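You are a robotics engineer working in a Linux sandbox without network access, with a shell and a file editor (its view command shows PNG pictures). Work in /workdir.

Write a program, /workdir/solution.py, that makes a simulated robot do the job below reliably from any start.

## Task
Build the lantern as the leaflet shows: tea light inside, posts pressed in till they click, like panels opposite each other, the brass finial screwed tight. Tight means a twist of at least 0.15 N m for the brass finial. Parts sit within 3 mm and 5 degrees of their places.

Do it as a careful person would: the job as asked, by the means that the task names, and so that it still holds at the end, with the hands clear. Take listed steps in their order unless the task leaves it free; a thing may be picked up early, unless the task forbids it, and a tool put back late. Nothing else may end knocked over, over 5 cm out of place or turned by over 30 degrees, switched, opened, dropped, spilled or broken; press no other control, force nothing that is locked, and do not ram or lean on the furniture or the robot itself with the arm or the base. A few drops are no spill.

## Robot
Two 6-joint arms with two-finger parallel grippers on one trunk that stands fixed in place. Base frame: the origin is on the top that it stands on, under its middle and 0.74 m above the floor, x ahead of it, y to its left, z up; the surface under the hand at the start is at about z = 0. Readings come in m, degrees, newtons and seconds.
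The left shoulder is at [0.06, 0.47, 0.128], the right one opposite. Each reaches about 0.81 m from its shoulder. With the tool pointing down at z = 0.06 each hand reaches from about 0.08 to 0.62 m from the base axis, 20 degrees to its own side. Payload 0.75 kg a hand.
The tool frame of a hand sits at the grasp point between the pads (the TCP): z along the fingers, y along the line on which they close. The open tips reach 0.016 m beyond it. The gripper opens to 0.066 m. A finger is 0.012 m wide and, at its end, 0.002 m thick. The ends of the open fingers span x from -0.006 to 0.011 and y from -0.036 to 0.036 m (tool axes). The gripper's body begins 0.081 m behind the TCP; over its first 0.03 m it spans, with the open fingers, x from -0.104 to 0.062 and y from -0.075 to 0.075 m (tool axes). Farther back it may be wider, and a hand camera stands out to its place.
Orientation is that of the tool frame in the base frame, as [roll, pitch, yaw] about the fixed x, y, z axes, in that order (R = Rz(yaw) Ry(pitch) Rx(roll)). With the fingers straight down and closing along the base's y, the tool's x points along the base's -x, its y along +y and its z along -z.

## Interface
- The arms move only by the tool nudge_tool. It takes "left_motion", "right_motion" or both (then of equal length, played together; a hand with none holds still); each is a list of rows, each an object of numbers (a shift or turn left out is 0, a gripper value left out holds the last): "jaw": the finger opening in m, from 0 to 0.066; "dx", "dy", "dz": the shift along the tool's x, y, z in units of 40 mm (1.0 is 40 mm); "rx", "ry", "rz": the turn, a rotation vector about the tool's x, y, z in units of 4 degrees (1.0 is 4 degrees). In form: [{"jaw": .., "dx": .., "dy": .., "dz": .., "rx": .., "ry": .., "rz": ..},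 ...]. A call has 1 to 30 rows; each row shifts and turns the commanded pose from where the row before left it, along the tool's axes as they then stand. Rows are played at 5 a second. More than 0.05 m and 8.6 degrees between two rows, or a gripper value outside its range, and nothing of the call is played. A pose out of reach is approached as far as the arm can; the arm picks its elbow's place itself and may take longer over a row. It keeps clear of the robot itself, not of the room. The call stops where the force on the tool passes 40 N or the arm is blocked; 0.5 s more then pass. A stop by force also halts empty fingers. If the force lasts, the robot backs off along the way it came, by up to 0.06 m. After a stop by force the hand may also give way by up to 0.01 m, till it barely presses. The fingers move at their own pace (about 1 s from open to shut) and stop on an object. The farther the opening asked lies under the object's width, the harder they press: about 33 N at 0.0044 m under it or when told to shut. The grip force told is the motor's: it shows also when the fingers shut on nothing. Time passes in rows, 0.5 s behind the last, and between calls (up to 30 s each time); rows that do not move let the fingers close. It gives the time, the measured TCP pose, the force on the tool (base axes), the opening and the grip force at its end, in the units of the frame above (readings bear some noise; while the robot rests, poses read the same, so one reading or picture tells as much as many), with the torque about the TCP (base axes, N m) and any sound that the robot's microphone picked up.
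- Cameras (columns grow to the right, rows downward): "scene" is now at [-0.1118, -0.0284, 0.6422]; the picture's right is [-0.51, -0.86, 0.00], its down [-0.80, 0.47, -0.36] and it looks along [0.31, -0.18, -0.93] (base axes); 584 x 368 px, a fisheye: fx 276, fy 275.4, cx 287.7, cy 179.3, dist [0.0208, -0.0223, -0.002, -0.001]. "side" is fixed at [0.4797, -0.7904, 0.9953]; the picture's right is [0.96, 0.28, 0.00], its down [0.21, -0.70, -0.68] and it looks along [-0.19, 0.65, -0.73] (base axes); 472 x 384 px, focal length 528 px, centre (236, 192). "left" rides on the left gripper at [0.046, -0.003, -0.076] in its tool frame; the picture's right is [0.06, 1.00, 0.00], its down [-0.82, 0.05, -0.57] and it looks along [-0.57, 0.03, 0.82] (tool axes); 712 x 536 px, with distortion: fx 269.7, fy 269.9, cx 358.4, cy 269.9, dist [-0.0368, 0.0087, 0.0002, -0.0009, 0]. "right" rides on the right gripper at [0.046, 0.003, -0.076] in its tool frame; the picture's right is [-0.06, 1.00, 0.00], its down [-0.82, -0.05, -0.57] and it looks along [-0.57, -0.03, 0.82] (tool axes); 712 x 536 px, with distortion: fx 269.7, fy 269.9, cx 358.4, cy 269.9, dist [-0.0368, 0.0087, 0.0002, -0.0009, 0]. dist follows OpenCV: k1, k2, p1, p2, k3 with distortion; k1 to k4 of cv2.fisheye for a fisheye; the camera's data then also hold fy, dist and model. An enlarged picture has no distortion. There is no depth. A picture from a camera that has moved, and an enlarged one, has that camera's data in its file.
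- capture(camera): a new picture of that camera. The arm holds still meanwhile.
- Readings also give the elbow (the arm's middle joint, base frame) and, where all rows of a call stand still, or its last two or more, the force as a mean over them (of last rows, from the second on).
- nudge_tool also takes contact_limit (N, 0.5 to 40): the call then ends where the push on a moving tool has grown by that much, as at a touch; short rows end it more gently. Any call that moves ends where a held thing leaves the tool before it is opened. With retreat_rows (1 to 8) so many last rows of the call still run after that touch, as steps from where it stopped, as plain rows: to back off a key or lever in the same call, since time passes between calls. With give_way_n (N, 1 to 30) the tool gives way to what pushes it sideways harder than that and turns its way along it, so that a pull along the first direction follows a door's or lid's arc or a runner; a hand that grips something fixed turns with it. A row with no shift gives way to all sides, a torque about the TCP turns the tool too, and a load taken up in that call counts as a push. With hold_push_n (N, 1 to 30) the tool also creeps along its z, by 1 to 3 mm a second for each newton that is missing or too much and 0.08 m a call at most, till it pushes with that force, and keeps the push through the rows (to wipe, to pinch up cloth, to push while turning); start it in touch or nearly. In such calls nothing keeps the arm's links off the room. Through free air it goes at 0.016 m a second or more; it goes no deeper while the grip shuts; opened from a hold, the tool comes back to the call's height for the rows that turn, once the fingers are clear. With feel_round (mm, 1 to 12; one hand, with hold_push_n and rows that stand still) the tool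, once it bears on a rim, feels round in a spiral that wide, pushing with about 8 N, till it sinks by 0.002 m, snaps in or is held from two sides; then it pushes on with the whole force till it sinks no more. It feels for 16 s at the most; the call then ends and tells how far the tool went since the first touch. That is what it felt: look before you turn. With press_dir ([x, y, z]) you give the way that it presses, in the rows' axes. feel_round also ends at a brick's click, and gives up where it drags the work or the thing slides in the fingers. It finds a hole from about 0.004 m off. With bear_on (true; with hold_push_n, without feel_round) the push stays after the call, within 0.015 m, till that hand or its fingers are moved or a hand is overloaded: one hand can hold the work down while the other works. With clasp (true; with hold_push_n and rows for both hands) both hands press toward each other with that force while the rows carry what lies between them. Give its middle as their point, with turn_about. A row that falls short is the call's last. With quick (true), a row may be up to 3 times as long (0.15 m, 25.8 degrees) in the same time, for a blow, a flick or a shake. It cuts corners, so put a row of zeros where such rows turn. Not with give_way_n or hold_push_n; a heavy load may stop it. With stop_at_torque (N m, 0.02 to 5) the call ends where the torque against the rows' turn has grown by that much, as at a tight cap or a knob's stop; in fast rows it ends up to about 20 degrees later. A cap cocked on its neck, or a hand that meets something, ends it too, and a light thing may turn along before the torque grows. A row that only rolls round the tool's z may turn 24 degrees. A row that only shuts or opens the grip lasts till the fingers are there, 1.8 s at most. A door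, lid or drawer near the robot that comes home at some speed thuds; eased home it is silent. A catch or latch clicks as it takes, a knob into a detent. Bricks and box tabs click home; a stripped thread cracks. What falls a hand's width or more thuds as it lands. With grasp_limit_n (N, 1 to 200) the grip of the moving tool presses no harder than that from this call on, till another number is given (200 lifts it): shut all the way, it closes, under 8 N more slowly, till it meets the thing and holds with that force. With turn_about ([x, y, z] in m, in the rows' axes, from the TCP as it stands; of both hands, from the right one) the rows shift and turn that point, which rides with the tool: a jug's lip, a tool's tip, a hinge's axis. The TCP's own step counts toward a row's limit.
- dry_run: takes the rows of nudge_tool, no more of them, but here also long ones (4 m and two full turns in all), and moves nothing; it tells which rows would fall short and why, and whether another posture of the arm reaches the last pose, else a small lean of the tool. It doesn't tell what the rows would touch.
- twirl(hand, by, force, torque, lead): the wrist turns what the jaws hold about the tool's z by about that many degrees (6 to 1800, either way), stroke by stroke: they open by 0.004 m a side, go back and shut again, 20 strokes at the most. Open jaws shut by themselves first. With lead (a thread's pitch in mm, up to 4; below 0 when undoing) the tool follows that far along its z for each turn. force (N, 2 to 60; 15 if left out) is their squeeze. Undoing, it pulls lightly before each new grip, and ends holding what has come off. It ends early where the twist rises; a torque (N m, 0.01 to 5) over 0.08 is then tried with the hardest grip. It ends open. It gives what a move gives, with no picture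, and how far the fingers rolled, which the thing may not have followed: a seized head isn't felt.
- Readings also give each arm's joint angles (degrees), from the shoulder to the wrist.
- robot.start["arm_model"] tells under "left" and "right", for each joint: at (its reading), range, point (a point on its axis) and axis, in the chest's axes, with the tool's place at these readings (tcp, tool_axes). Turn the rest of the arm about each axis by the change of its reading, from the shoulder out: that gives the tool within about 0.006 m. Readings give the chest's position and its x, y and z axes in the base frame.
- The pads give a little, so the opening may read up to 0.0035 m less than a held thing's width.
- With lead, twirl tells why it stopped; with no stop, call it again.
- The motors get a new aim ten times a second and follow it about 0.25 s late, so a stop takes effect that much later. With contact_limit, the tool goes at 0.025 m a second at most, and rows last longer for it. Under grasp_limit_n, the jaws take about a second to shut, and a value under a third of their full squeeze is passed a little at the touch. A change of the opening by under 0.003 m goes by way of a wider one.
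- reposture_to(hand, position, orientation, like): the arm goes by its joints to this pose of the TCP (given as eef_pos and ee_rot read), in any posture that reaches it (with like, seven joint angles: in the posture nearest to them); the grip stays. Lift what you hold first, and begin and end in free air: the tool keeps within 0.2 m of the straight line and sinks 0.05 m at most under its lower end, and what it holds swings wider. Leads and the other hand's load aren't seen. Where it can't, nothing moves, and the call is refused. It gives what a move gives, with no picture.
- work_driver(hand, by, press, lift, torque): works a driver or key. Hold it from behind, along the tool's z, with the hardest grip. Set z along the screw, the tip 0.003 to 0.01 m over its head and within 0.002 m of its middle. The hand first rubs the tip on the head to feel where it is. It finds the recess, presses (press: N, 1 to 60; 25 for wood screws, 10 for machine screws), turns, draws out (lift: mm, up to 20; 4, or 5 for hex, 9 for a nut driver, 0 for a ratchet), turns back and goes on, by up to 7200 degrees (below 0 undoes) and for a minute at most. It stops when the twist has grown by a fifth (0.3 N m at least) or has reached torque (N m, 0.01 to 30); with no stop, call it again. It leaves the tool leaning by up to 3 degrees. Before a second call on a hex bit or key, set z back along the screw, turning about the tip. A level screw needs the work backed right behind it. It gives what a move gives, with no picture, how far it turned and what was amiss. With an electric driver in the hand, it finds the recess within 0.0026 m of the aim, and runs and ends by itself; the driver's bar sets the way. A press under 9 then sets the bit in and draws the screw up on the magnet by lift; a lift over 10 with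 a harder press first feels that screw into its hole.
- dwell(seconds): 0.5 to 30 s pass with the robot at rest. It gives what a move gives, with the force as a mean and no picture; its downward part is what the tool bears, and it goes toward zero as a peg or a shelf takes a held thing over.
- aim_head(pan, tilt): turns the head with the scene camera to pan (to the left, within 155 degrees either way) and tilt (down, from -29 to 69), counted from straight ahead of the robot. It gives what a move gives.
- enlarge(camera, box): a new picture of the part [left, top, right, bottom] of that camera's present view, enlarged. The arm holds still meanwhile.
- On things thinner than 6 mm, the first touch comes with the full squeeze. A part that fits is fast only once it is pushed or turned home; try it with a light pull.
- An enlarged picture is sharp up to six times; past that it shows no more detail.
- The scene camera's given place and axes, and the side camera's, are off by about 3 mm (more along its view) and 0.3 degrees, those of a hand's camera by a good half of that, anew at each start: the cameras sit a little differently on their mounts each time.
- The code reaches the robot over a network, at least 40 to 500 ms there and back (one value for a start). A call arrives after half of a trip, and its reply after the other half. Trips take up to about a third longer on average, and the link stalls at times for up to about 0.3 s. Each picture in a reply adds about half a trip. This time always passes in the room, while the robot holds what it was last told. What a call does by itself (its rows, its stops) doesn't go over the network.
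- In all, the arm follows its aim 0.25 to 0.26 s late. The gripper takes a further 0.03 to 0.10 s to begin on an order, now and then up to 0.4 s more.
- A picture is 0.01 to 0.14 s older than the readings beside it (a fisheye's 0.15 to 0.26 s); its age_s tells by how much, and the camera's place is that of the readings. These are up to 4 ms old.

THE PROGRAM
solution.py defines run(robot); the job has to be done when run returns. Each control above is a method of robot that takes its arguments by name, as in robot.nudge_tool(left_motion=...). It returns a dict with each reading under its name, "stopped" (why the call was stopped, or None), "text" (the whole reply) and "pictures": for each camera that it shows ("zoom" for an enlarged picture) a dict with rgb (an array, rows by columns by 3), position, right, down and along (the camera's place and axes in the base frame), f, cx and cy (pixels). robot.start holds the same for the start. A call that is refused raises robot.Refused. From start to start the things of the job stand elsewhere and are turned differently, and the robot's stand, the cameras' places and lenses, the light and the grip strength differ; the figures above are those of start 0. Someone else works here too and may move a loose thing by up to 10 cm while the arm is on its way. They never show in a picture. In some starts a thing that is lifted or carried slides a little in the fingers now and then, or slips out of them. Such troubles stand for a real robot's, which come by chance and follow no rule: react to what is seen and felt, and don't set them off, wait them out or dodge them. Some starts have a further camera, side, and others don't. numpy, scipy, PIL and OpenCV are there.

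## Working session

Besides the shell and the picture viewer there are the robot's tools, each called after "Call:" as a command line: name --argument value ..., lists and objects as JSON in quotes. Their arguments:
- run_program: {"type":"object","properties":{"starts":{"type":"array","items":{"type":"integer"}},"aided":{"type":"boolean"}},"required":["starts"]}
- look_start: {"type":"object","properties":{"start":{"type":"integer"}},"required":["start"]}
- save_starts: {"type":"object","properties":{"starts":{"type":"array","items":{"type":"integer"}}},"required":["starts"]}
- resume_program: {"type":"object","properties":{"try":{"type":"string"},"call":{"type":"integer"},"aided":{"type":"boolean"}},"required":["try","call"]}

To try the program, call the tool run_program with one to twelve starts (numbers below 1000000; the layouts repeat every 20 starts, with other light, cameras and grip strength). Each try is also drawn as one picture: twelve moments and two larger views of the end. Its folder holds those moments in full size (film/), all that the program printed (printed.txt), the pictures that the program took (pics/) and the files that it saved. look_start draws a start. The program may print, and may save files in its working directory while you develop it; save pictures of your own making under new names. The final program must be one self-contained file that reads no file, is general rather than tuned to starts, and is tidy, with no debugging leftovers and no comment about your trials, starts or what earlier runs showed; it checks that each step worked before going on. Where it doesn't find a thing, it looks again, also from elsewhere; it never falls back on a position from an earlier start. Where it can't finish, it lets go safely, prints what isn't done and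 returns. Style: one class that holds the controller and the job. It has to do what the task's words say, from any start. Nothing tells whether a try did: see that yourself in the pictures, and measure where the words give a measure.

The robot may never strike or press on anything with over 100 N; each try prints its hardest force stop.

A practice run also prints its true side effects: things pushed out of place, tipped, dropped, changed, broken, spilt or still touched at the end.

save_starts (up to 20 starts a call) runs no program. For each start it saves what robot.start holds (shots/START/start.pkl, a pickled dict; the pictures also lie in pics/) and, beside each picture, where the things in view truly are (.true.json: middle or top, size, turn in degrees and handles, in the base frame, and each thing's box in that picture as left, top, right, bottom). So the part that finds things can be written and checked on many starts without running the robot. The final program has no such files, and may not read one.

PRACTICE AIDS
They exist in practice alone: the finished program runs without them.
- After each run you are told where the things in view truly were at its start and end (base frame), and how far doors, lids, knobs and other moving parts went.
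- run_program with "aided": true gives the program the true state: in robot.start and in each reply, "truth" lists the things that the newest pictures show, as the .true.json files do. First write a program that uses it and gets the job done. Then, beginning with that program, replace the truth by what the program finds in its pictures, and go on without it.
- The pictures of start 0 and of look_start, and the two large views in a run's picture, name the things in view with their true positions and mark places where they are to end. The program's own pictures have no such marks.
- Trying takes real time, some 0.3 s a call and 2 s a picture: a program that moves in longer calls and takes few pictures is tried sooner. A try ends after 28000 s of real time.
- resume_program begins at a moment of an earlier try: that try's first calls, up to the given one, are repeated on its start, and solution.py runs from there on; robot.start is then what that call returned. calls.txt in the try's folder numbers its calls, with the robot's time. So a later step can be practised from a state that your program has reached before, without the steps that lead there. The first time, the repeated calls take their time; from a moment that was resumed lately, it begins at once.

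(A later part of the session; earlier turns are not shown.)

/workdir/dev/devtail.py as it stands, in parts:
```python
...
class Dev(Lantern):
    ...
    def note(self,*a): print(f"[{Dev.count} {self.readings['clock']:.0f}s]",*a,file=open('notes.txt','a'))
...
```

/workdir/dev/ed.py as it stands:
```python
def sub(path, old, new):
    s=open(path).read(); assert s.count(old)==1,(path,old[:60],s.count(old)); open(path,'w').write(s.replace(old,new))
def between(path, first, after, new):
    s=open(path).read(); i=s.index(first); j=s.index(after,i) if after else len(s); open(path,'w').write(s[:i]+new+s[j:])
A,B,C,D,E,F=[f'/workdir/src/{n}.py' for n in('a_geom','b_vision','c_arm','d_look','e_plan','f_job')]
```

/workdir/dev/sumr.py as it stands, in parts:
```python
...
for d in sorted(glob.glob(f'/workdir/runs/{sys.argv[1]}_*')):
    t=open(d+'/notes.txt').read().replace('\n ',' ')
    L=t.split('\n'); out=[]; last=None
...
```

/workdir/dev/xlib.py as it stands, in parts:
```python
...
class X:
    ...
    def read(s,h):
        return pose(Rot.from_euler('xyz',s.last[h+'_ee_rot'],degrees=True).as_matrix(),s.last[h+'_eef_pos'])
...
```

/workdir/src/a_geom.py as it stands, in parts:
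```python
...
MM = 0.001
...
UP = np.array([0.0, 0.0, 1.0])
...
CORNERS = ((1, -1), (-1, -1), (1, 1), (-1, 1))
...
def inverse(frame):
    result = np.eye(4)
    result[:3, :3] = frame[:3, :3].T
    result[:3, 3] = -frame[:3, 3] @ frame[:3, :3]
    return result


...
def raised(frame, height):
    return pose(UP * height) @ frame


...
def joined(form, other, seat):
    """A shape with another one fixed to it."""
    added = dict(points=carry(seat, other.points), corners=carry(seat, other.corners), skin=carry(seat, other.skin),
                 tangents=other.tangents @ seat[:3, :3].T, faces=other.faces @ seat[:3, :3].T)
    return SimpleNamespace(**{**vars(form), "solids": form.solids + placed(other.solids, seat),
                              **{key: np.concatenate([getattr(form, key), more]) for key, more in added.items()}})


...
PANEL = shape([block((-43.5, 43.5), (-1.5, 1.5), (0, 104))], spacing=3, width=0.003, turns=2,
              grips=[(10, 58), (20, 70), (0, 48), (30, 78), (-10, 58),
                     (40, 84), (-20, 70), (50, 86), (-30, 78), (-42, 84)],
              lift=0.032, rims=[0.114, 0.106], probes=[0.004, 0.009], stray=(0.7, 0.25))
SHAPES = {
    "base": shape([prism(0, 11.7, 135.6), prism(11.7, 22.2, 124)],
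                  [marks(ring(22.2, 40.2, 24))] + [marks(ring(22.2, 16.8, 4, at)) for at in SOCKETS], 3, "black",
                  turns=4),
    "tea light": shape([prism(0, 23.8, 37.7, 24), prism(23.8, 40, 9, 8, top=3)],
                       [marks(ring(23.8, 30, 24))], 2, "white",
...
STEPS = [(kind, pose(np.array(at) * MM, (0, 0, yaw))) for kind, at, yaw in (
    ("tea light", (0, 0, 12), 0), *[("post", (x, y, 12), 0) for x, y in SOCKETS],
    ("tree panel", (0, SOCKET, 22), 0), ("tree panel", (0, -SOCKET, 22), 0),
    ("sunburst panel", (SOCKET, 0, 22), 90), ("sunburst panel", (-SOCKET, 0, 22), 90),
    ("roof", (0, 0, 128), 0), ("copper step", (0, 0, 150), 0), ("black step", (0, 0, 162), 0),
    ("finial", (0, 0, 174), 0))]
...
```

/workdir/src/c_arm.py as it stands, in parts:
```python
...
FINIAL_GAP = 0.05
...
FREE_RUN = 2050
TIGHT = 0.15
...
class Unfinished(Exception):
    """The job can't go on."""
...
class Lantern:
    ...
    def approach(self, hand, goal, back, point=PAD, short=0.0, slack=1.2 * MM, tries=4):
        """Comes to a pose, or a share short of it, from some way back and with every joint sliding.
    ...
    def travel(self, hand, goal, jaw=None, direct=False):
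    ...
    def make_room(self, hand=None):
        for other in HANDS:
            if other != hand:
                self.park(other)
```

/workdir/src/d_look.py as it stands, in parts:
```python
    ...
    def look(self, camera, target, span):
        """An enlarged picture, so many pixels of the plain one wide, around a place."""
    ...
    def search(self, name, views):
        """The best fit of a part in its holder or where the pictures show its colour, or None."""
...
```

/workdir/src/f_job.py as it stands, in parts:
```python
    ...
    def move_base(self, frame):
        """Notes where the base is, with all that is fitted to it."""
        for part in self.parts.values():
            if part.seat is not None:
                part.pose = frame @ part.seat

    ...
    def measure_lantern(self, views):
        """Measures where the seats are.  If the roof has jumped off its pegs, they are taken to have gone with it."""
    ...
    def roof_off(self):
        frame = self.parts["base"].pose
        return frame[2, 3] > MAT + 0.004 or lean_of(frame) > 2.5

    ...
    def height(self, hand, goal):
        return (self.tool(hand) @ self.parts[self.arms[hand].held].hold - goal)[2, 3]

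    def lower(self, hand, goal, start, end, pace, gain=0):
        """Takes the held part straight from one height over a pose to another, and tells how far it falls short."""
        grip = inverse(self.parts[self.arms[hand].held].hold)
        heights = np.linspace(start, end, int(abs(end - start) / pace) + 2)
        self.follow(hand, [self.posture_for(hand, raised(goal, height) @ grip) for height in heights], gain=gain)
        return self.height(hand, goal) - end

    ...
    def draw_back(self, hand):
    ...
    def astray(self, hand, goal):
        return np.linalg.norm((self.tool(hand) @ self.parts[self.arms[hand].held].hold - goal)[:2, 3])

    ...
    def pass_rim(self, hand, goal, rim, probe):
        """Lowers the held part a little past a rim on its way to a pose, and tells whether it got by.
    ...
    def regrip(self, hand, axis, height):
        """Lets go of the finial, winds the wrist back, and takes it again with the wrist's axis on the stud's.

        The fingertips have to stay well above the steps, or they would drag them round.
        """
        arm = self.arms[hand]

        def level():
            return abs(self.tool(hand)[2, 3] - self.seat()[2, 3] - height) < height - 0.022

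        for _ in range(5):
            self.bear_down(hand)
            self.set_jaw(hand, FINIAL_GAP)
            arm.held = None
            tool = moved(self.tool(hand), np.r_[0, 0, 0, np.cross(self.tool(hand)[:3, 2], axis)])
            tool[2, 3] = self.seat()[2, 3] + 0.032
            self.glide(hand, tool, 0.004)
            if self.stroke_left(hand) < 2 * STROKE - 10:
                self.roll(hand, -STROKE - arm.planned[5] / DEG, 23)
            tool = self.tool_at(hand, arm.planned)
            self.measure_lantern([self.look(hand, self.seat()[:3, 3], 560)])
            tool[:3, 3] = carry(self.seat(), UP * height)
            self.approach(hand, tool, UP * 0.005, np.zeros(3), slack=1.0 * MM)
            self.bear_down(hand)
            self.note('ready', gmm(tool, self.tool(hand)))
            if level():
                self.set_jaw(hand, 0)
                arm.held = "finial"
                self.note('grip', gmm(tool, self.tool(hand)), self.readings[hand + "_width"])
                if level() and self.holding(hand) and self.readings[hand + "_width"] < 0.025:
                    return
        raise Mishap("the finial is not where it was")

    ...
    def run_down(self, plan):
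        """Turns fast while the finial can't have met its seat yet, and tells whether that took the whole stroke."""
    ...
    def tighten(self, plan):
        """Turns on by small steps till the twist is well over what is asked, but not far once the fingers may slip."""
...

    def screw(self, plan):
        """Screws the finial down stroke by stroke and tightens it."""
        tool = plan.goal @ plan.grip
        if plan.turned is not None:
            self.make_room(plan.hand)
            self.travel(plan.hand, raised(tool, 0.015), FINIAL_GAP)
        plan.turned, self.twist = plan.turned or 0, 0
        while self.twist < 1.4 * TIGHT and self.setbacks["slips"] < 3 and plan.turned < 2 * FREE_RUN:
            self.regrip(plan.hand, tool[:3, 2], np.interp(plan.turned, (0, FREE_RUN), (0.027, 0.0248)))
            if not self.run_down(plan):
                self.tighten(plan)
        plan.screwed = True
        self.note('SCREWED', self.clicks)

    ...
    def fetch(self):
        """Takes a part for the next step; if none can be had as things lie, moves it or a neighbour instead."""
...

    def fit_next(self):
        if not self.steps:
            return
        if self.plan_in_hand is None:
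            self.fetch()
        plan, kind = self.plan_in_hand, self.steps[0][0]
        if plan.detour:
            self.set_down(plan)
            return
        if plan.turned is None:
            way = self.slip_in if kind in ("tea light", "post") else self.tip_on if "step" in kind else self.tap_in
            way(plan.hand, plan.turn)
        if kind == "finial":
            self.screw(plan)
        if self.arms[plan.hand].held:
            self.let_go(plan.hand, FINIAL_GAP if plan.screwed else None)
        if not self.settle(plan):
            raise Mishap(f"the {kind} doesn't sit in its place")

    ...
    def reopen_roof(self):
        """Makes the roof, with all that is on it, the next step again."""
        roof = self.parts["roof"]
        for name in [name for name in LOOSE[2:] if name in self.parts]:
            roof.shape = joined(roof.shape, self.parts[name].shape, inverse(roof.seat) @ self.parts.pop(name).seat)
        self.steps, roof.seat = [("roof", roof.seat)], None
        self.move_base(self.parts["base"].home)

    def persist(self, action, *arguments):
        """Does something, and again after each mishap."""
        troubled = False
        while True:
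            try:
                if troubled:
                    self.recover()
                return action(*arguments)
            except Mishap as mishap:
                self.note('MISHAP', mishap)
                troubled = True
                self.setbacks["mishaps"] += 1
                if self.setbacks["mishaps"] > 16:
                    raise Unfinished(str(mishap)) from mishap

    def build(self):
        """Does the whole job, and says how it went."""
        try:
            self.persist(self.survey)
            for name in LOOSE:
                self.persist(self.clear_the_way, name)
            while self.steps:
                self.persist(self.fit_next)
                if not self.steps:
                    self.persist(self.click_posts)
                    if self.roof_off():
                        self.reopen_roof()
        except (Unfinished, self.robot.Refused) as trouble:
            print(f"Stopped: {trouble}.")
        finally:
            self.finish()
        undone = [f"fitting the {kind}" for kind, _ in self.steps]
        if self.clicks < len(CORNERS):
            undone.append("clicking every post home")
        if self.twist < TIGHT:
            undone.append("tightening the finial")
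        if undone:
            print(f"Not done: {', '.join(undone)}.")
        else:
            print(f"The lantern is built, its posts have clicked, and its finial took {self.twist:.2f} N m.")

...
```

View /tmp/a.png

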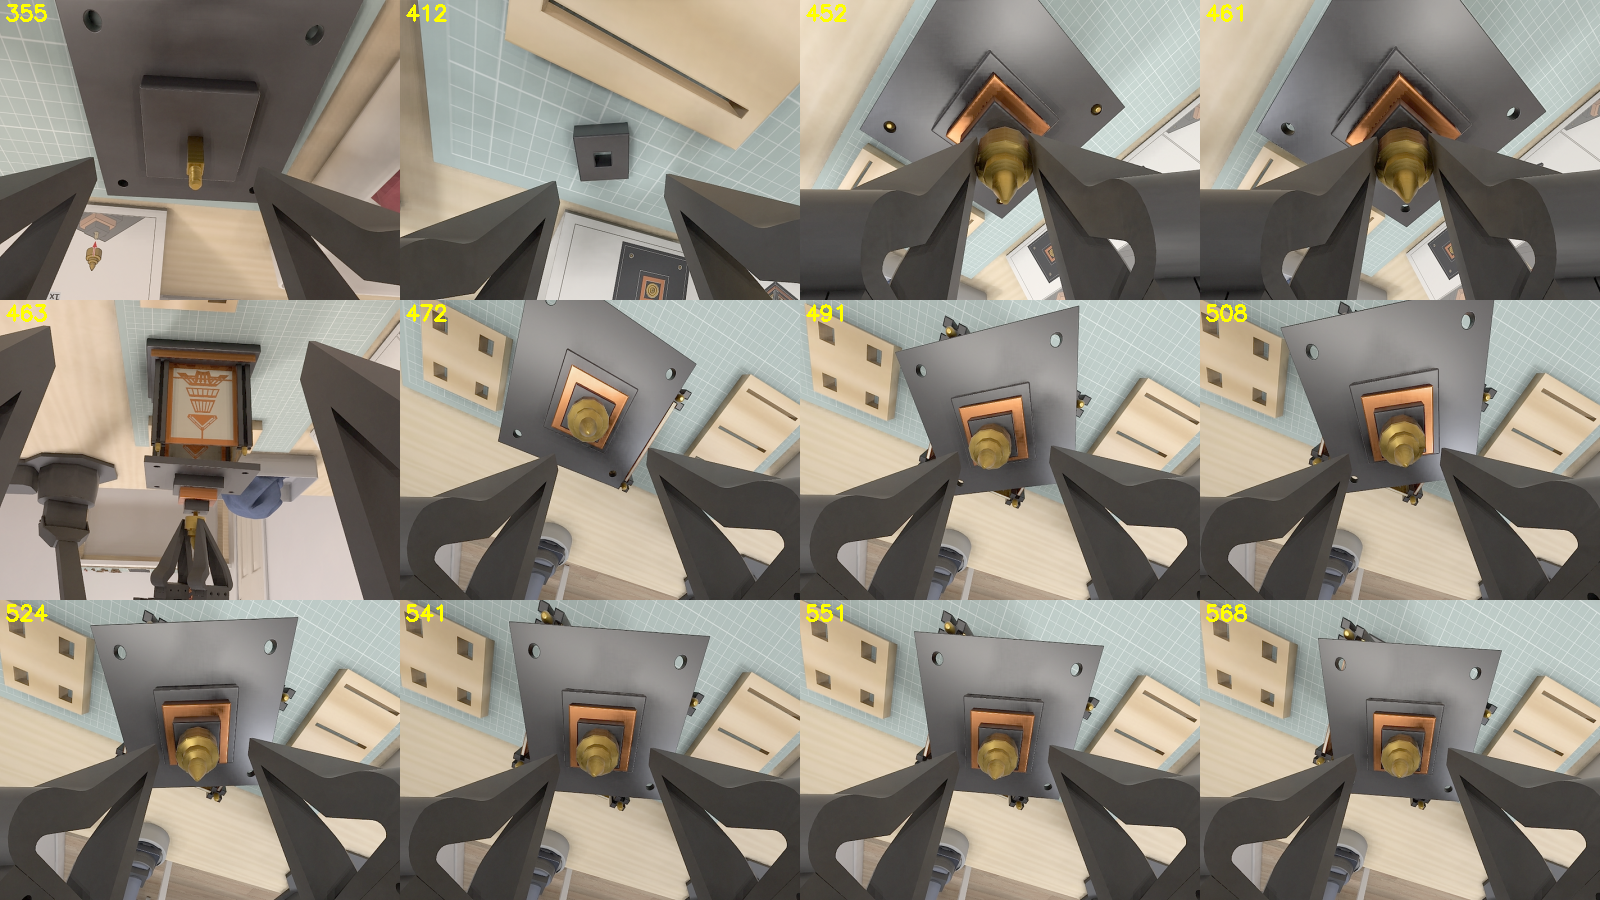

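```bash
cd /workdir; grep -h "TRY finial" runs/03[3-7]*/notes.txt /dev/null -H | sed 's/  */ /g; s/\[ /[/g; s/runs\///; s/\/notes.txt//; s/TRY finial 0.011//; s/_start/ /' | cut -c1-150; sed 's/  */ /g; s/\[ /[/g' runs/036_start611/notes.txt | grep -A14 "TRY finial" | cut -c1-200 | head -40
```

```text
033 400:[328 701s]  [-0.2 0.4 12.2 0. 0.3 -0.3] [-0. -0. 11.3 0.7 -0.5 0.2] [7.3, 13.1, 8.0] blocked
033 400:[331 706s]  [0. -0.2 13.3 0.2 -0. 0.1] [0.3 0.9 11.1 0.7 -0.2 0.2] [5.6, 12.6, 8.9] blocked
033 400:[337 716s]  [0.5 -0.2 11.8 -0.1 -0. 0.1] [0.1 -0.1 7.3 -0.2 -0.1 0.2] [7.2, 11.7, 4.5] IN
033 402:[354 713s]  [-0.7 -0.5 14. -0. 0.1 -0.1] [0.4 0.3 6.5 0.1 -0.1 -0.1] [4.2, -8.4, 4.7] IN
033 403:[323 626s]  [0.3 -1. 12.1 -0.1 0.3 -0.2] [-0.2 -0.1 6.4 -0. 0.2 0.3] [6.9, 15.3, 6.3] IN
033 406:[369 779s]  [-0.2 -0.6 11.5 -0.1 0.1 -0.1] [-0.2 1.1 8.8 0.2 -0.1 -0.2] [8.1, 19.3, 7.0] IN
033 407:[376 822s]  [-0.6 -1.4 11.8 -0.1 -0.1 -0.2] [-0.6 -0.5 11.6 -0.5 -0.1 0.1] [8.5, -18.1, 9.2] blocked
033 407:[381 832s]  [-1.4 -0.5 11.8 0.1 -0.2 -0.2] [-0. -0.2 6.9 0.2 -0.1 0.2] [8.5, -19.1, 7.1] IN
033 409:[414 829s]  [-1. 1.5 14.7 -0. 0.1 0.1] [-0.3 -1.1 12.5 -0.5 -0.4 -0.4] [3.3, -6.4, 3.8] blocked
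033 409:[419 838s]  [1. 0.6 10.8 0.1 0.1 0.2] [-0.1 0.3 5.7 0.2 -0.2 -0.1] [6.8, -14.1, 5.5] IN
033 410:[349 720s]  [-0.6 0.8 15.7 0.2 -0.3 0.1] [-0.2 -0. 6.5 0. -0.3 0. ] [8.1, 19.4, 7.8] IN
033 412:[321 678s]  [-0.1 0.4 10.8 0.1 0.3 0. ] [-0.5 -0.9 7.5 -0. -0.2 -0.2] [5.0, -12.3, 4.2] IN
033 415:[367 779s]  [-0.8 -0.1 17.6 -0.1 -0.1 0. ] [1.1 -0.3 5.9 -0.1 -0.1 0.3] [11.6, -21.3, 9.8] IN
033 418:[354 704s]  [-0.1 0.2 11.5 -0.1 0.2 -0.1] [-0.6 0.6 7. 0.1 -0. -0. ] [3.3, 12.7, 6.9] IN
034 504:[398 854s]  [-0.3 -1.2 18. -0.7 -0.3 -0.3] [0.5 -0.5 6.8 -0.1 0.1 0.1] [8.7, -19.8, 7.7] IN
034 505:[375 849s]  [1.1 2.7 11.7 0.4 -0.2 0.1] [0.4 1.6 11.6 0.6 -0.3 0.2] [6.9, 22.8, 9.4] blocked
034 505:[402 903s]  [-0.2 1.7 14. 0.4 0. -0.1] [-2.6 0.9 7.4 0.2 -0.2 0.1] [7.5, 23.0, 7.4] IN
034 507:[374 755s]  [0.2 -1.2 12.1 -0.2 -0.2 -0.2] [-0.6 -0.3 6.8 -0.2 -0. 0.3] [11.5, -20.5, 9.4] IN
034 508:[345 761s]  [-0.2 0.1 12.9 0. 0.1 -0.1] [-0.3 0.3 6.7 0.1 0.1 -0.2] [6.1, -10.2, 3.0] IN
034 510:[394 877s]  [0.5 1.6 12.3 0. -0.1 0.1] [0.7 1.5 11.4 0.7 -0.3 0.1] [6.5, 16.4, 9.8] blocked
034 510:[399 888s]  [0.8 0. 9.1 -0.2 0. 0. ] [0.9 0.3 6.1 -0.1 0.1 -0. ] [8.3, 21.0, 6.6] IN
034 511:[438 965s]  [0.5 0.5 12.4 -0.2 0.3 0.1] [0.6 0.6 12.4 0.5 -0.5 0.1] [10.2, 16.9, 11.2] blocked
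034 511:[442 973s]  [0.4 0.6 12.4 0.3 0.2 -0.4] [0.3 0.5 12.4 0.6 -0.2 -0. ] [10.0, 18.1, 10.1] blocked
034 511:[447 981s]  [1.1 0.1 12.7 0.2 -0.2 -0. ] [1. 0.1 12.6 0.7 -0.5 -0. ] [9.6, 17.1, 12.4] blocked
034 511:[449 985s]  [0.5 0.4 12.7 -0.1 0.2 0. ] [0.3 0.1 12.8 0.6 -0.3 0. ] [9.5, 16.7, 11.0] blocked
034 511:[454 995s]  [-0. 0.3 18.1 0.7 0. 0. ] [-0.7 0.2 9. 0.5 -0.4 0.1] [10.2, 19.1, 8.8] IN
034 513:[359 802s]  [1.2 -0.8 11.4 -0.2 -0.1 -0. ] [0.5 0. 7. -0.2 -0.1 -0.1] [6.5, 13.5, 2.3] IN
034 514:[362 736s]  [0.2 0.1 12.6 -0.2 0.1 -0. ] [0.4 -0.1 6.8 -0.1 -0. -0.1] [7.1, -11.9, 5.4] IN
034 516:[377 790s]  [0.7 0.1 13.9 -0.1 0.3 0.1] [0. -0.3 5.8 -0. -0.1 -0.2] [5.1, -9.9, 3.6] IN
034 519:[397 733s]  [-0.6 -0.4 13.5 -0. -0.1 -0.1] [-0.3 -0.3 7.2 0.1 -0.1 0. ] [4.2, -8.9, 4.4] IN
035 601:[401 856s]  [0.2 0.6 11.6 0.3 -0.2 0.2] [0.1 -0.2 6.5 -0. -0.2 0.1] [5.4, -16.9, 8.7] IN
035 602:[413 814s]  [0.1 0.1 9.3 0. 0. -0.3] [0.6 -0.2 7.9 -0. -0. -0.1] [5.4, -8.1, 3.1] IN
035 604:[422 832s]  [0.2 -0.6 11.5 0.1 0.1 -0.1] [-0.1 0.1 6.5 0.1 0.1 0. ] [9.9, -20.4, 7.5] IN
035 605:[456 997s]  [-0.1 -0.3 10.8 0.3 0.2 -0.2] [0.5 0.3 6.1 -0. -0.2 0.1] [1.9, -5.5, 0.7] IN
035 607:[422 885s]  [-0.7 -0.9 11.6 0.1 -0.1 -0.2] [-0.5 -0.6 10.7 -0.3 -0.3 0. ] [8.5, -19.0, 8.7] blocked
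035 607:[431 899s]  [-0.2 -0.8 8.2 0.3 -0.1 -0.3] [-0.4 1. 7.4 -0.2 0.3 0.3] [10.9, -19.5, 7.6] IN
035 610:[380 756s]  [1. -0.4 12. -0.2 0.1 -0.2] [0.6 -0.4 6.7 0.1 0. -0.2] [8.2, 18.3, 7.4] IN
035 611:[416 794s]  [0.5 0.7 12.5 -0. 0. 0. ] [-0.3 -0.6 7.9 -0. 0. 0.1] [11.6, 19.7, 9.3] IN
035 613:[451 867s]  [0.4 0.5 13.5 0.1 0. -0.3] [-0.2 -0.1 5.8 -0.4 0.1 0.3] [10.5, 21.4, 7.0] IN
035 615:[426 788s]  [-1.3 -1. 13.8 -0.3 -0. -0.3] [0.8 0.6 6.6 -0.1 -0.2 -0. ] [9.8, -18.4, 8.9] IN
035 616:[448 996s]  [0.1 0.3 12.8 -0.2 -0.1 0.3] [0.1 -0. 9.7 -0.1 -0.1 0.2] [2.6, -7.1, 4.4] blocked
035 616:[454 1006s]  [1. -0.5 11.5 0.1 -0.1 -0.3] [0.9 -0.6 11.4 -0.5 -0.3 0.3] [5.6, -12.0, 8.8] blocked
035 616:[463 1022s]  [1.8 -0.1 13.9 -0.1 -0.1 0. ] [0.6 -0.8 11.2 -0.5 -0.3 0.1] [4.8, -11.7, 10.2] blocked
035 616:[471 1036s]  [0.5 0.3 12.4 0.2 0.1 0. ] [-1.7 -0.9 7.3 -0. 0.1 -0.3] [6.1, -13.0, 6.3] IN
035 617:[436 855s]  [0.6 -0.7 13.1 0.1 -0. 0.3] [0.1 0.3 6.3 0.2 -0. 0.2] [8.5, -17.8, 8.5] IN
035 619:[444 862s]  [0.1 0.2 11.8 0.3 0.1 -0. ] [0.6 0.2 6.1 -0.1 0.2 0.1] [6.8, -13.0, 5.7] IN
036 600:[407 938s]  [0.8 0.3 11.9 0.1 0.1 -0. ] [0.3 0.4 8.3 0.1 0.1 -0. ] [6.4, 10.8, 3.1] IN
036 603:[394 898s]  [0.2 0.4 7.6 -0.6 0.2 -0.2] [0.4 0. 5.5 -0.3 0.1 -0.2] [7.8, 15.7, 6.1] IN
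036 606:[396 841s]  [0.5 -0.1 15.6 0.3 -0. -0.3] [-0. 1. 6.9 0.2 -0.3 0.2] [8.7, 21.7, 7.9] IN
036 608:[389 753s]  [0.3 -0.3 13.4 -0.1 0.1 0.1] [-0.5 -0.3 6.2 0.2 0. -0.1] [6.9, -12.5, 5.1] IN
036 609:[394 837s]  [-0.2 -0.4 13. -0.2 0.2 -0.4] [-0.1 -0.6 11.5 -0.6 -0.3 -0.2] [6.4, -12.4, 8.6] blocked
036 609:[402 850s]  [0.7 0. 13.5 -0. -0. 0.1] [0.6 -0.5 11.6 -0.6 -0.2 0.1] [6.8, -11.5, 10.0] blocked
036 609:[408 859s]  [1.5 0.6 12.3 0. -0.1 -0. ] [1.1 0.2 12. -0.7 -0.4 -0.1] [5.6, -12.9, 10.7] blocked
036 609:[417 874s]  [0.5 -0.3 11.6 0.1 -0.2 -0.1] [-0.8 -0.5 6.6 -0.1 0. -0.1] [7.3, -11.6, 5.5] IN
036 611:[469 888s]  [0.3 -0. 13.9 -0. -0.2 -0.1] [0.1 0. 8. -0. -0.2 -0.1] [9.5, 16.8, 7.6] IN
036 612:[383 861s]  [-0.6 -0.7 11.7 0.3 0.2 -0. ] [0.3 -0.7 5. -0.1 0.1 0.2] [3.8, -13.2, 5.3] IN
036 613:[392 769s]  [0.7 -0.2 15.1 0.1 0. -0.4] [0.3 -0.9 6.1 -0.2 0.1 0. ] [8.6, 15.9, 5.2] IN
036 614:[406 901s]  [0.6 0.1 11.8 0.2 0.2 -0. ] [0.7 -0.1 6.5 0.1 -0.1 0. ] [7.6, -12.9, 6.0] IN
036 615:[414 791s]  [-0.4 0.5 12.1 0.4 0.2 -0. ] [0.1 -0.3 8.2 -0.2 0.2 -0. ] [9.0, -18.0, 8.6] IN
036 617:[447 870s]  [0.8 -0.5 12.8 -0.1 -0. 0.1] [-0.8 0.3 6.5 0.4 -0.1 0. ] [8.6, -19.4, 6.7] IN
036 618:[386 847s]  [-0.2 -0.2 13.1 -0.1 0.3 -0. ] [-0.2 -0.2 7.2 0.2 -0.3 0.2] [3.5, 12.5, 6.4] IN
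037 700:[378 623s]  [0.4 -0.2 12.4 -0. 0.2 -0.1] [-0.2 0. 6.4 -0. 0.1 0. ] [8.7, 15.9, 4.3] IN
037 701:[396 672s]  [1.1 0.1 11.3 -0. -0. 0. ] [-0.2 0. 6.1 0.1 -0. 0.1] [6.2, -18.0, 4.8] IN
037 703:[404 634s]  [0.5 0.2 12.7 0.1 -0.1 -0.1] [-0.1 -0.6 6. -0. -0.1 -0.1] [7.6, 15.9, 5.7] IN
037 705:[404 649s]  [-0.5 -0.7 12.3 -0.1 0.3 -0.2] [0.6 -0.3 6.9 -0.1 -0. 0.1] [3.9, -12.5, 4.3] IN
037 706:[392 698s]  [-0.7 0.1 18. 0.3 -0.3 -0. ] [-0.2 1.2 6.8 0. -0.3 0. ] [8.3, 21.0, 8.9] IN
037 707:[430 720s]  [-0.4 -0.5 10.2 0.1 0. -0.1] [-0.6 0.1 5.6 0.1 0. 0. ] [11.0, -23.1, 6.1] IN
037 709:[406 764s]  [0.8 1.3 16.1 -0.1 -0. -0. ] [-0.5 -1.1 9.3 -0.3 -0. 0. ] [5.0, -7.8, 4.9] blocked
037 709:[415 777s]  [-0.4 0.5 13.1 0.2 0.1 -0.2] [-0.3 -0.5 7.6 -0.1 -0. -0.1] [6.2, -8.7, 4.0] IN
037 711:[410 807s]  [-0.4 -1.2 13.8 -0. 0.2 -0.1] [-0.4 0.7 7.5 -0. 0.2 0. ] [9.2, 19.7, 6.6] IN
037 713:[409 621s]  [0.6 -0.4 12.1 -0.1 0.1 0.1] [0. -0.2 8.1 0.1 0. 0.1] [6.3, 15.5, 4.1] IN
037 715:[403 630s]  [-0.6 -0.4 13.4 0.1 0.1 0.1] [0.2 0. 7. 0.2 0.3 0.2] [9.6, -20.0, 10.5] IN
037 716:[462 812s]  [-0.2 0. 12. -0. 0.1 -0.1] [-0.3 -0.4 8.8 -0.1 0. -0. ] [3.8, -9.7, 3.7] IN
037 717:[431 748s]  [1.2 0. 13.2 0. 0.1 0. ] [0.1 -0.5 6.2 0.1 0.2 0.1] [9.8, -17.8, 5.7] IN
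[469 888s] TRY finial 0.011 [0.3 -0. 13.9 -0. -0.2 -0.1] [0.1 0. 8. -0. -0.2 -0.1] [9.5, 16.8, 7.6] IN
[474 891s] fit roof [-0.4 1. 137.7 -0.1 -0.1 0.3] d [0.3 -0. 0.1 -0. -0. 0. ] 0.46 1.0 243 
[475 894s] near [-0.2 0.5 0.6] [0.2 -0.3 -0. ]
[476 895s] ready [-0.5 0.6 0.7 0.2 -0.4 0.1]
[477 896s] grip [-0.3 0.5 0.8 0.2 -0.4 0.1] 0.0232
[480 901s] turn 100 [-1.1 -0.4 27.6] 0.0232 [1.4, 3.9, 4.3] [-0.27, 0.09, 0.07] [([314, 8, 207], -151), ([314, 8, 166], 180), ([314, 5, 20], -90)]
[483 906s] turn 200 [-0.9 -1.9 26.5] 0.022 [-3.8, -7.9, -0.3] [-0.27, -0.2, 0.13] [([317, 5, 207], 117), ([316, 6, 166], 179), ([314, 5, 20], -90)]
[486 913s] turn 300 [-1.8 -2. 25. ] 0.0219 [-5.7, -11.4, 1.1] [0.21, -0.06, 0.12] [([313, 2, 205], 19), ([313, 2, 165], 179), ([314, 5, 20], -90)]
[491 919s] fit roof [-0.3 0.3 137.2 -0.1 -0.1 -0.3] d [0.1 -0.7 -0.5 0. -0. -0.5] 0.41 1.0 254 
[492 922s] near [0.8 -0.2 1.6] [0.2 -0.1 -0.1]
[493 924s] near [0.5 0.6 0.9] [0. -0. -0.1]
[494 925s] near [0.2 0.3 -1.8] [-0. 0.1 0. ]
[495 927s] near [0.4 0.3 0.6] [-0. -0.3 0.3]
[496 928s] ready [0.1 0.6 -1.1 -0.1 -0.2 0.4]
[497 929s] grip [0.3 0.4 -1. -0.1 -0.2 0.3] 0.0224
```

```bash
cd /workdir; python3 - <<'E'
import glob,re
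for f in sorted(glob.glob('runs/03[3-7]*/notes.txt')):
    L=open(f).read().split('\n')
    for i,l in enumerate(L):
        if 'TRY finial' in l:
            z=[]; j=i-1
            while '] near' in L[j] or 'HEARD' in L[j]:
                if 'near' in L[j]: z.insert(0,round(12.8+float(re.search(r'near \[([^\]]*)\]',L[j])[1].split()[2]),1))
                j-=1
            if z and min(z)<9.6: print(f[5:17],z,l.split()[-1], re.findall(r'\[([^\]]*)\]',l)[2].split()[2])
E
sed 's/  */ /g; s/\[ /[/g' runs/034_start505/notes.txt | awk '/PLAN finial/{p=1} p' | head -75 | cut -c1-140
```

```text
033_start407 [8.7, 20.2, 9.2, 11.8] IN 6.9
034_start510 [11.2, 16.0, 11.4, 9.1] IN 6.1
034_start511 [8.1, 10.0, 13.2, 18.1] IN 9.
034_start513 [7.3, 6.9, 8.0, 11.4] IN 7.
035_start607 [16.2, 17.8, 11.9, 8.2] IN 7.4
036_start603 [17.9, 12.0, 10.9, 7.8] IN 5.5
036_start611 [15.0, 7.6, 13.9] IN 8.
036_start613 [11.2, 10.6, 7.1, 15.1] IN 6.1
036_start617 [11.4, 9.1, 12.8] IN 6.5
[359 808s] PLAN finial right [-10. -288.7 28.4 179.7 0.6 -79.1] 3.1
[361 816s] fit finial [-10.1 -290.1 9.4 0.4 0.4 -7.2] d [-0.2 -0.5 -0. -0.1 -0.1 -3.1] 0.25 0.95 168 
[363 821s] near [-0.8 0.8 1.5] [0.2 0.1 0.3]
[364 823s] near [0.5 -0.5 0.4] [0.1 -0.1 0. ]
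[365 825s] gripped [-0.5 -1.1 -0.9 -0.2 0. -0.1] 0.0214
[370 836s] fit finial [-1.1 1.4 199.3 -2.7 1.7 -179.9] d [-1.2 -0.3 0.1 -1. -0.4 -0.2] 0.27 0.86 137 
[370 836s] fit finial [-1.2 1.4 199.4 -2.6 1.7 179.9] d [-1.2 -0.3 0.2 -1.1 -0.4 -0.3] 0.27 0.86 138 
[370 836s] fit finial [-1.2 1.5 199.5 -2.5 1.7 179.9] d [-1.2 -0.3 0.3 -1.2 -0.4 -0.3] 0.27 0.86 138 
[370 836s] fit roof [0.3 -0.1 137.9 0. -0. -0.2] d [-0.2 0.1 0.2 0. 0. -0.1] 0.33 1.0 472 
[371 841s] HEARD snap, snap
[371 841s] near [3.7 3.3 -1.5] [0.2 -0.3 -0.3]
[372 843s] near [1.4 4.2 -1.2] [0.4 -0.1 0.2]
[373 846s] near [-0.5 2.3 -0.9] [0.2 -0.1 0.1]
[374 848s] near [0.6 2.8 -1.2] [0.4 -0.2 0.2]
[375 849s] TRY finial 0.011 [1.1 2.7 11.7 0.4 -0.2 0.1] [0.4 1.6 11.6 0.6 -0.3 0.2] [6.9, 22.8, 9.4] blocked
[376 852s] near [0.1 0.9 3.1] [0.6 0. -0.1]
[377 854s] near [-0.3 0.8 7.6] [0.9 -0.2 -0.1]
[378 856s] near [0.5 2.4 2.1] [0.4 -0.1 -0.1]
[379 858s] near [0.8 3.5 4.9] [1. -0.5 0.1]
[382 860s] fit finial [0.4 1.4 210.6 -7.2 1.5 179.8] d [-0.4 0.1 0.3 1.3 0.4 0. ] 0.23 0.92 136 
[382 860s] fit finial [0.5 1.4 210.5 -7.5 1.4 179.8] d [-0.3 0.1 0.2 1.6 0.5 0. ] 0.23 0.92 137 
[382 860s] fit finial [0.5 1.4 210.3 -7.6 1.5 179.7] d [-0.3 0.1 -0. 1.7 0.4 -0. ] 0.24 0.93 137 
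[382 860s] fit roof [0. -0.1 137.7 0. -0. -0.1] d [-0.3 0. -0.2 0. 0. 0.1] 0.33 1.0 500 
[383 865s] near [1.5 4.4 4.6] [1.6 -0.5 0. ]
[384 867s] near [0.6 3.2 4.7] [0.8 -0.4 0. ]
[385 869s] near [1.4 5.1 3.6] [1.1 -0.4 0.1]
[386 871s] near [2.3 4.2 4.2] [1.4 -0.3 0. ]
[387 873s] near [2. 3.7 4. ] [1.3 -0.3 0. ]
[388 875s] near [1. 3.1 3.8] [1.1 -0.4 0. ]
[389 878s] near [1. 1.8 8.8] [1.1 -0.4 -0.1]
[390 880s] near [1.3 4.4 4.6] [1.2 -0.3 -0.2]
[391 882s] near [1.8 4.9 4.3] [1.4 -0.5 0.2]
[392 884s] near [1.3 5.4 3. ] [1.6 -0.4 -0.3]
[393 886s] near [0.6 3.6 3.9] [1.2 -0.3 0. ]
[394 888s] near [1. 2.9 9.3] [1.3 -0.2 -0.2]
[397 890s] fit finial [0.5 3.4 209.9 -5.3 2.3 179.9] d [-0.3 -0.3 0.4 -0.9 -0.2 -0.2] 0.25 0.89 135 
[397 890s] fit finial [0.5 3.5 210.2 -5.1 2.4 179.8] d [-0.3 -0.2 0.6 -1.1 -0.3 -0.3] 0.25 0.89 135 
[397 890s] fit finial [0.5 3.5 210.4 -5. 2.4 179.8] d [-0.3 -0.2 0.8 -1.3 -0.3 -0.3] 0.25 0.89 135 
[397 890s] fit roof [0.1 0. 137.8 0. -0. -0.1] d [0.1 0.1 0.1 0. 0. -0. ] 0.34 1.0 496 
[398 895s] near [1. 4.8 4.2] [1.6 -0.5 0.1]
[399 897s] near [0.7 2.2 2.1] [0.7 -0.3 0. ]
[400 899s] near [1.2 1.3 3.7] [0.9 -0.3 -0.1]
[401 901s] near [-0.1 1.4 1.2] [0.4 -0.1 0. ]
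[402 903s] HEARD pop, pop
[402 903s] TRY finial 0.011 [-0.2 1.7 14. 0.4 0. -0.1] [-2.6 0.9 7.4 0.2 -0.2 0.1] [7.5, 23.0, 7.4] IN
[407 910s] fit roof [0.4 -0.7 137.4 0. -0. -0.2] d [0.3 -0.8 -0.4 0. -0. -0.1] 0.44 1.0 255 
[408 914s] near [1. 0.3 -3.4] [-0.5 0.2 -0.1]
[409 916s] near [0.2 1.1 -0.3] [0.2 -0.1 0.3]
[410 918s] near [-0.5 0.3 1.4] [0.1 -0.1 -0.1]
[411 921s] near [0.2 1.1 4.4] [0.7 -0.2 0.1]
[412 922s] ready [-0.2 0.9 8.5 1. -0.2 0.2]
[413 924s] grip [0.4 1.5 14.1 1.7 -0.5 0.1] 0.0148
[417 928s] fit roof [0.1 0.8 137. 0. -0. 0.1] d [-0.3 1.5 -0.4 0. -0. 0.2] 0.41 1.0 257 
[418 931s] near [0.3 3.4 4.9] [1.2 -0.2 0.1]
[419 934s] near [0.8 3.6 4.9] [1.4 -0.6 0.1]
[420 936s] near [0.9 2.5 8.5] [1.4 -0.2 -0. ]
[421 938s] near [1.6 3.7 4. ] [1.4 -0.6 0.1]
[422 939s] ready [1.7 4.1 12.1 2.4 -0.9 0.1]
[423 941s] grip [6.2 4.4 13.6 2.9 -1.1 -0.4] 0.0
[427 946s] fit roof [-0.3 -0.3 136.7 0. -0.1 0.1] d [-0.4 -1.1 -0.3 -0. -0. 0. ] 0.42 1.0 190 
[428 949s] near [2.8 4.3 10. ] [2.1 -0.8 0.1]
[429 952s] near [1.3 4.1 6. ] [1.6 -0.7 0.1]
[430 954s] near [0.9 3.2 4.7] [1.4 -0.3 -0.3]
[431 956s] near [0.2 2.1 5.8] [0.9 -0.4 -0. ]
[432 957s] ready [0.6 3. 19.2 2.5 -1. -0.1]
[433 959s] grip [2.5 3.5 20.7 2.8 -0.9 -0.1] 0.0076
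[436 963s] MISHAP the right arm was stopped: out of reach
[438 963s] fit roof [-0.8 4.1 136.7 0. -0.1 -0.8] d [-0.4 4.3 0.1 -0. 0. -0.9] 0.2 1.0 584 **
[438 963s] fit roof [-0.8 4.3 136.7 0. -0. -0.9] d [-0.4 4.5 0. -0. 0. -1. ] 0.2 1.0 584 **
[438 963s] fit finial [0.1 0.3 184.8 0.5 -0.6 0.2] d [0.5 0.5 2.1 0.5 -0.5 0.1] 0.15 0.73 330 **
[438 963s] fit finial [0.4 0.6 187.1 -0.2 -0.1 0.2] d [0.8 0.9 -0.5 -0.2 -0.1 0.1] 0.15 0.79 320 **
[438 963s] fit finial [0.9 0.6 193.3 0.1 0.6 0.2] d [1.3 0.9 -0.4 0.1 0.7 0.1] 0.16 0.84 330 **
[438 963s] SEATED finial [0.5 0.5 2.1 0.5 -0.5 0.1] False
[442 984s] fit roof [-0.9 3.8 136.8 0. -0.1 -0.7] d [-0.6 4. 0.1 -0. -0. -0.8] 0.2 1.0 790 **
[442 984s] fit roof [-0.9 4. 136.8 0. -0.1 -0.7] d [-0.6 4.3 0.1 -0. 0. -0.8] 0.2 1.0 785 **
```

```bash
cd /workdir; cp -r src dev/src_bak_1410; python3 - <<'E'
exec(open('/workdir/dev/ed.py').read())
between(F,'    def pass_rim(','        if short < probe / 2 and part.shape is PANEL:','''    def pass_rim(self, hand, goal, rim, probe):
        """Lowers the held part a little past a rim on its way to a pose, and tells whether it got by.

        A part that gets by early isn't raised again, for the finial's thread would take the roof along.
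        A panel that catches swings in the fingers and hardly holds the arm back, so it is looked at as well.
        """
        part = self.parts[self.arms[hand].held]
        tool = raised(goal, rim) @ inverse(part.hold)
        for _ in range(4):
            arrived = self.approach(hand, tool, UP * 0.006, part.hold[:3, 3], 0.3, 1.0 * MM, tries=1)
            early = self.height(hand, goal) < rim - probe / 2
            if arrived or early:
                break
        aimed = gmm(goal, self.tool(hand) @ part.hold)
        if self.astray(hand, goal) > 0.003 and not (early and part.kind == "finial"):
            return False
        short = self.lower(hand, goal, rim - probe / 2 if early else rim + 0.0005, rim - probe, 0.0018)
        self.note('TRY', part.kind, rim, aimed, gmm(goal, self.tool(hand) @ part.hold), self.readings[hand + "_wrist_force"], 'EARLY' * bool(early), 'IN' if short < probe / 2 else 'blocked')
''')
E
grep -n "tries" src/*.py; grep -n "roof_off\|reopen_roof" src/*.py
```

```text
src/c_arm.py:215:    def approach(self, hand, goal, back, point=PAD, short=0.0, slack=1.2 * MM, tries=4):
src/c_arm.py:224:        for _ in range(tries):
src/f_job.py:200:            arrived = self.approach(hand, tool, UP * 0.006, part.hold[:3, 3], 0.3, 1.0 * MM, tries=1)
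src/f_job.py:93:            base.home = base.home if self.roof_off() else base.pose
src/f_job.py:95:    def roof_off(self):
src/f_job.py:366:        if self.roof_off():
src/f_job.py:382:            if self.clicks == len(CORNERS) or self.roof_off():
src/f_job.py:583:    def reopen_roof(self):
src/f_job.py:616:                    if self.roof_off():
src/f_job.py:617:                        self.reopen_roof()
```

```bash
cd /workdir; python3 - <<'E'
exec(open('/workdir/dev/ed.py').read())
sub(F,'''            if self.clicks == len(CORNERS) or self.roof_off():
                return
''','''            self.mend_roof()
            if self.clicks == len(CORNERS):
                return
''')
sub(F,'''        The fingertips have to stay well above the steps, or they would drag them round.
''','''        The fingertips have to stay well above the steps, or they would drag them round.  If the roof has come off its
        pegs, the hand draws back empty.
''')
sub(F,'''            self.measure_lantern([self.look(hand, self.seat()[:3, 3], 560)])
            tool[:3, 3] =''','''            self.measure_lantern([self.look(hand, self.seat()[:3, 3], 560)])
            if self.roof_off():
                self.draw_back(hand)
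                return
            tool[:3, 3] =''')
between(F,'    def screw(self, plan):','        plan.screwed = True','''    def screw(self, plan):
        """Screws the finial down stroke by stroke and tightens it."""
        hand, arm, tool = plan.hand, self.arms[plan.hand], plan.goal @ plan.grip
        plan.turned, self.twist = plan.turned or 0, 0
        while self.twist < 1.4 * TIGHT and self.setbacks["slips"] < 3 and plan.turned < 2 * FREE_RUN:
            if not arm.held:
                self.mend_roof()
                self.make_room(hand)
                self.travel(hand, raised(tool, 0.015), FINIAL_GAP)
            self.regrip(hand, tool[:3, 2], np.interp(plan.turned, (0, FREE_RUN), (0.027, 0.0248)))
            if arm.held and not self.run_down(plan):
                self.tighten(plan)
''')
between(F,'    def reopen_roof(self):','    def persist(','''    def mend_roof(self):
        """If the roof has come off its pegs, fits it again with all that is on it."""
        if not self.roof_off():
            return
        roof, steps, plan = self.parts["roof"], self.steps, self.plan_in_hand
        done = len(STEPS) - len(steps) + (plan is not None)
        seats = {name: seat for name, seat in STEPS[:done] if seat[2, 3] > roof.seat[2, 3]}
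        riders = {name: self.parts.pop(name) for name in seats}
        for name, seat in seats.items():
            roof.shape = joined(roof.shape, SHAPES[name], inverse(roof.seat) @ seat)
        self.steps, self.plan_in_hand, roof.seat = [("roof", roof.seat)] + steps, None, None
        self.move_base(self.parts["base"].home)
        self.count_mishap("the roof keeps coming off its pegs")
        while roof.seat is None:
            self.persist(self.fit_next, len(steps))
        self.plan_in_hand, roof.shape = plan, SHAPES["roof"]
        self.parts.update(riders)
        self.move_base(self.parts["base"].pose)

    def count_mishap(self, what):
        self.note('MISHAP', what)
        self.setbacks["mishaps"] += 1
        if self.setbacks["mishaps"] > 16:
            raise Unfinished(what)

''')
sub(F,'''                self.note('MISHAP', mishap)
                troubled = True
                self.setbacks["mishaps"] += 1
                if self.setbacks["mishaps"] > 16:
                    raise Unfinished(str(mishap)) from mishap
''','''                self.count_mishap(str(mishap))
                troubled = True
''')
sub(F,'''    def fit_next(self):
        if not self.steps:
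            return
        if self.plan_in_hand is None:
            self.fetch()
''','''    def fit_next(self, later):
        """Goes on with the next step, unless only so many later ones are left."""
        if len(self.steps) == later:
            return
        if self.plan_in_hand is None:
            self.mend_roof()
            self.fetch()
''')
sub(F,'''                self.persist(self.fit_next)
                if not self.steps:
                    self.persist(self.click_posts)
                    if self.roof_off():
                        self.reopen_roof()
''','''                self.persist(self.fit_next, 0)
            self.persist(self.click_posts)
''')
E
sed -n '/def measure_lantern/,/def side_views/p' src/f_job.py; cat > dev/roofs.py <<'E'
import glob,re,sys,numpy as np
rows=[]
for f in sorted(glob.glob(f'/workdir/runs/{sys.argv[1]}*/notes.txt')):
    on=False
    for l in open(f):
        if 'checkpoint 3' in l: on=True
        if 'BUILT' in l: break
        m=re.search(r'fit roof \[([^\]]*)\] d \[[^\]]*\] (\S+) \S+ (\d+)',l)
        if on and m:
            v=np.array(m[1].split(),float); rows.append((v[2],np.hypot(v[3],v[4]),float(m[2]),'**' in l,f[14:26],l[:12]))
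a=np.array([r[:4] for r in rows]); ok=a[:,3]==0
print(len(a),ok.sum(),np.percentile(a[ok,0],[0,1,50,99,100]),np.percentile(a[ok,1],[50,99,100]),np.percentile(a[:,2],[0,1,5,50]))
for r in rows:
    if r[0]>139.3 or r[1]>1.2 or r[3]: print(np.round(r[:3],2),*r[3:])
E
python3 dev/roofs.py '03[5-7]'
```

```text
    def measure_lantern(self, views):
        """Measures where the seats are.  If the roof has jumped off its pegs, they are taken to have gone with it."""
        name, base = self.landmark(), self.parts["base"]
        part = self.parts[name]
        guesses = [(part.pose, doubt((size, size, 0.3 if name == "roof" else 0.1), (0.07, 0.07, size)))
                   for size in (1.5, 4)]
        if name == "roof":
            guesses += [(raised(base.home @ part.seat, height), doubt((size, size, 2), (1.5, 1.5, 3)))
                        for height, size in ((0, 2), (0.008, 3), (0.008, 7))]
        fits = []
        for guess, spread in guesses:
            if not any(seen.there and seen.match > 0.3 for seen in fits):
                fits.append(self.measure(name, guess, spread, views))
        seen = max(fits, key=lambda each: each.there + each.match + 0.03 * (each is fits[0]))
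        if seen.there:
            self.move_base(seen.pose @ inverse(part.seat))
            base.home = base.home if self.roof_off() else base.pose

    def roof_off(self):
        frame = self.parts["base"].pose
        return frame[2, 3] > MAT + 0.004 or lean_of(frame) > 2.5

    def side_views(self, hand):
865 856 [134.6   135.555 136.5   137.645 139.4  ] [0.1        0.42801693 1.5132746 ] [0.11   0.2328 0.3    0.41  ]
[136.5    0.     0.14] True 035_start617 [584 1112s] 
[136.6    0.     0.21] True 035_start617 [584 1112s] 
[1.365e+02 0.000e+00 1.200e-01] True 035_start617 [586 1119s] 
[136.6    0.     0.16] True 035_start617 [586 1119s] 
[1.366e+02 0.000e+00 1.100e-01] True 035_start617 [588 1119s] 
[136.6    0.     0.18] True 035_start617 [588 1119s] 
[1.366e+02 0.000e+00 1.200e-01] True 035_start617 [590 1127s] 
[136.5    0.     0.15] True 035_start617 [590 1127s] 
[136.3    1.51   0.31] False 036_start603 [362 830s] f
[136.9    1.5    0.31] False 036_start614 [329 728s] f
[137.3    0.14   0.22] True 036_start618 [383 838s] f
[139.4    0.71   0.27] False 037_start716 [404 694s] f
[139.4    0.71   0.27] False 037_start716 [404 694s] f
```

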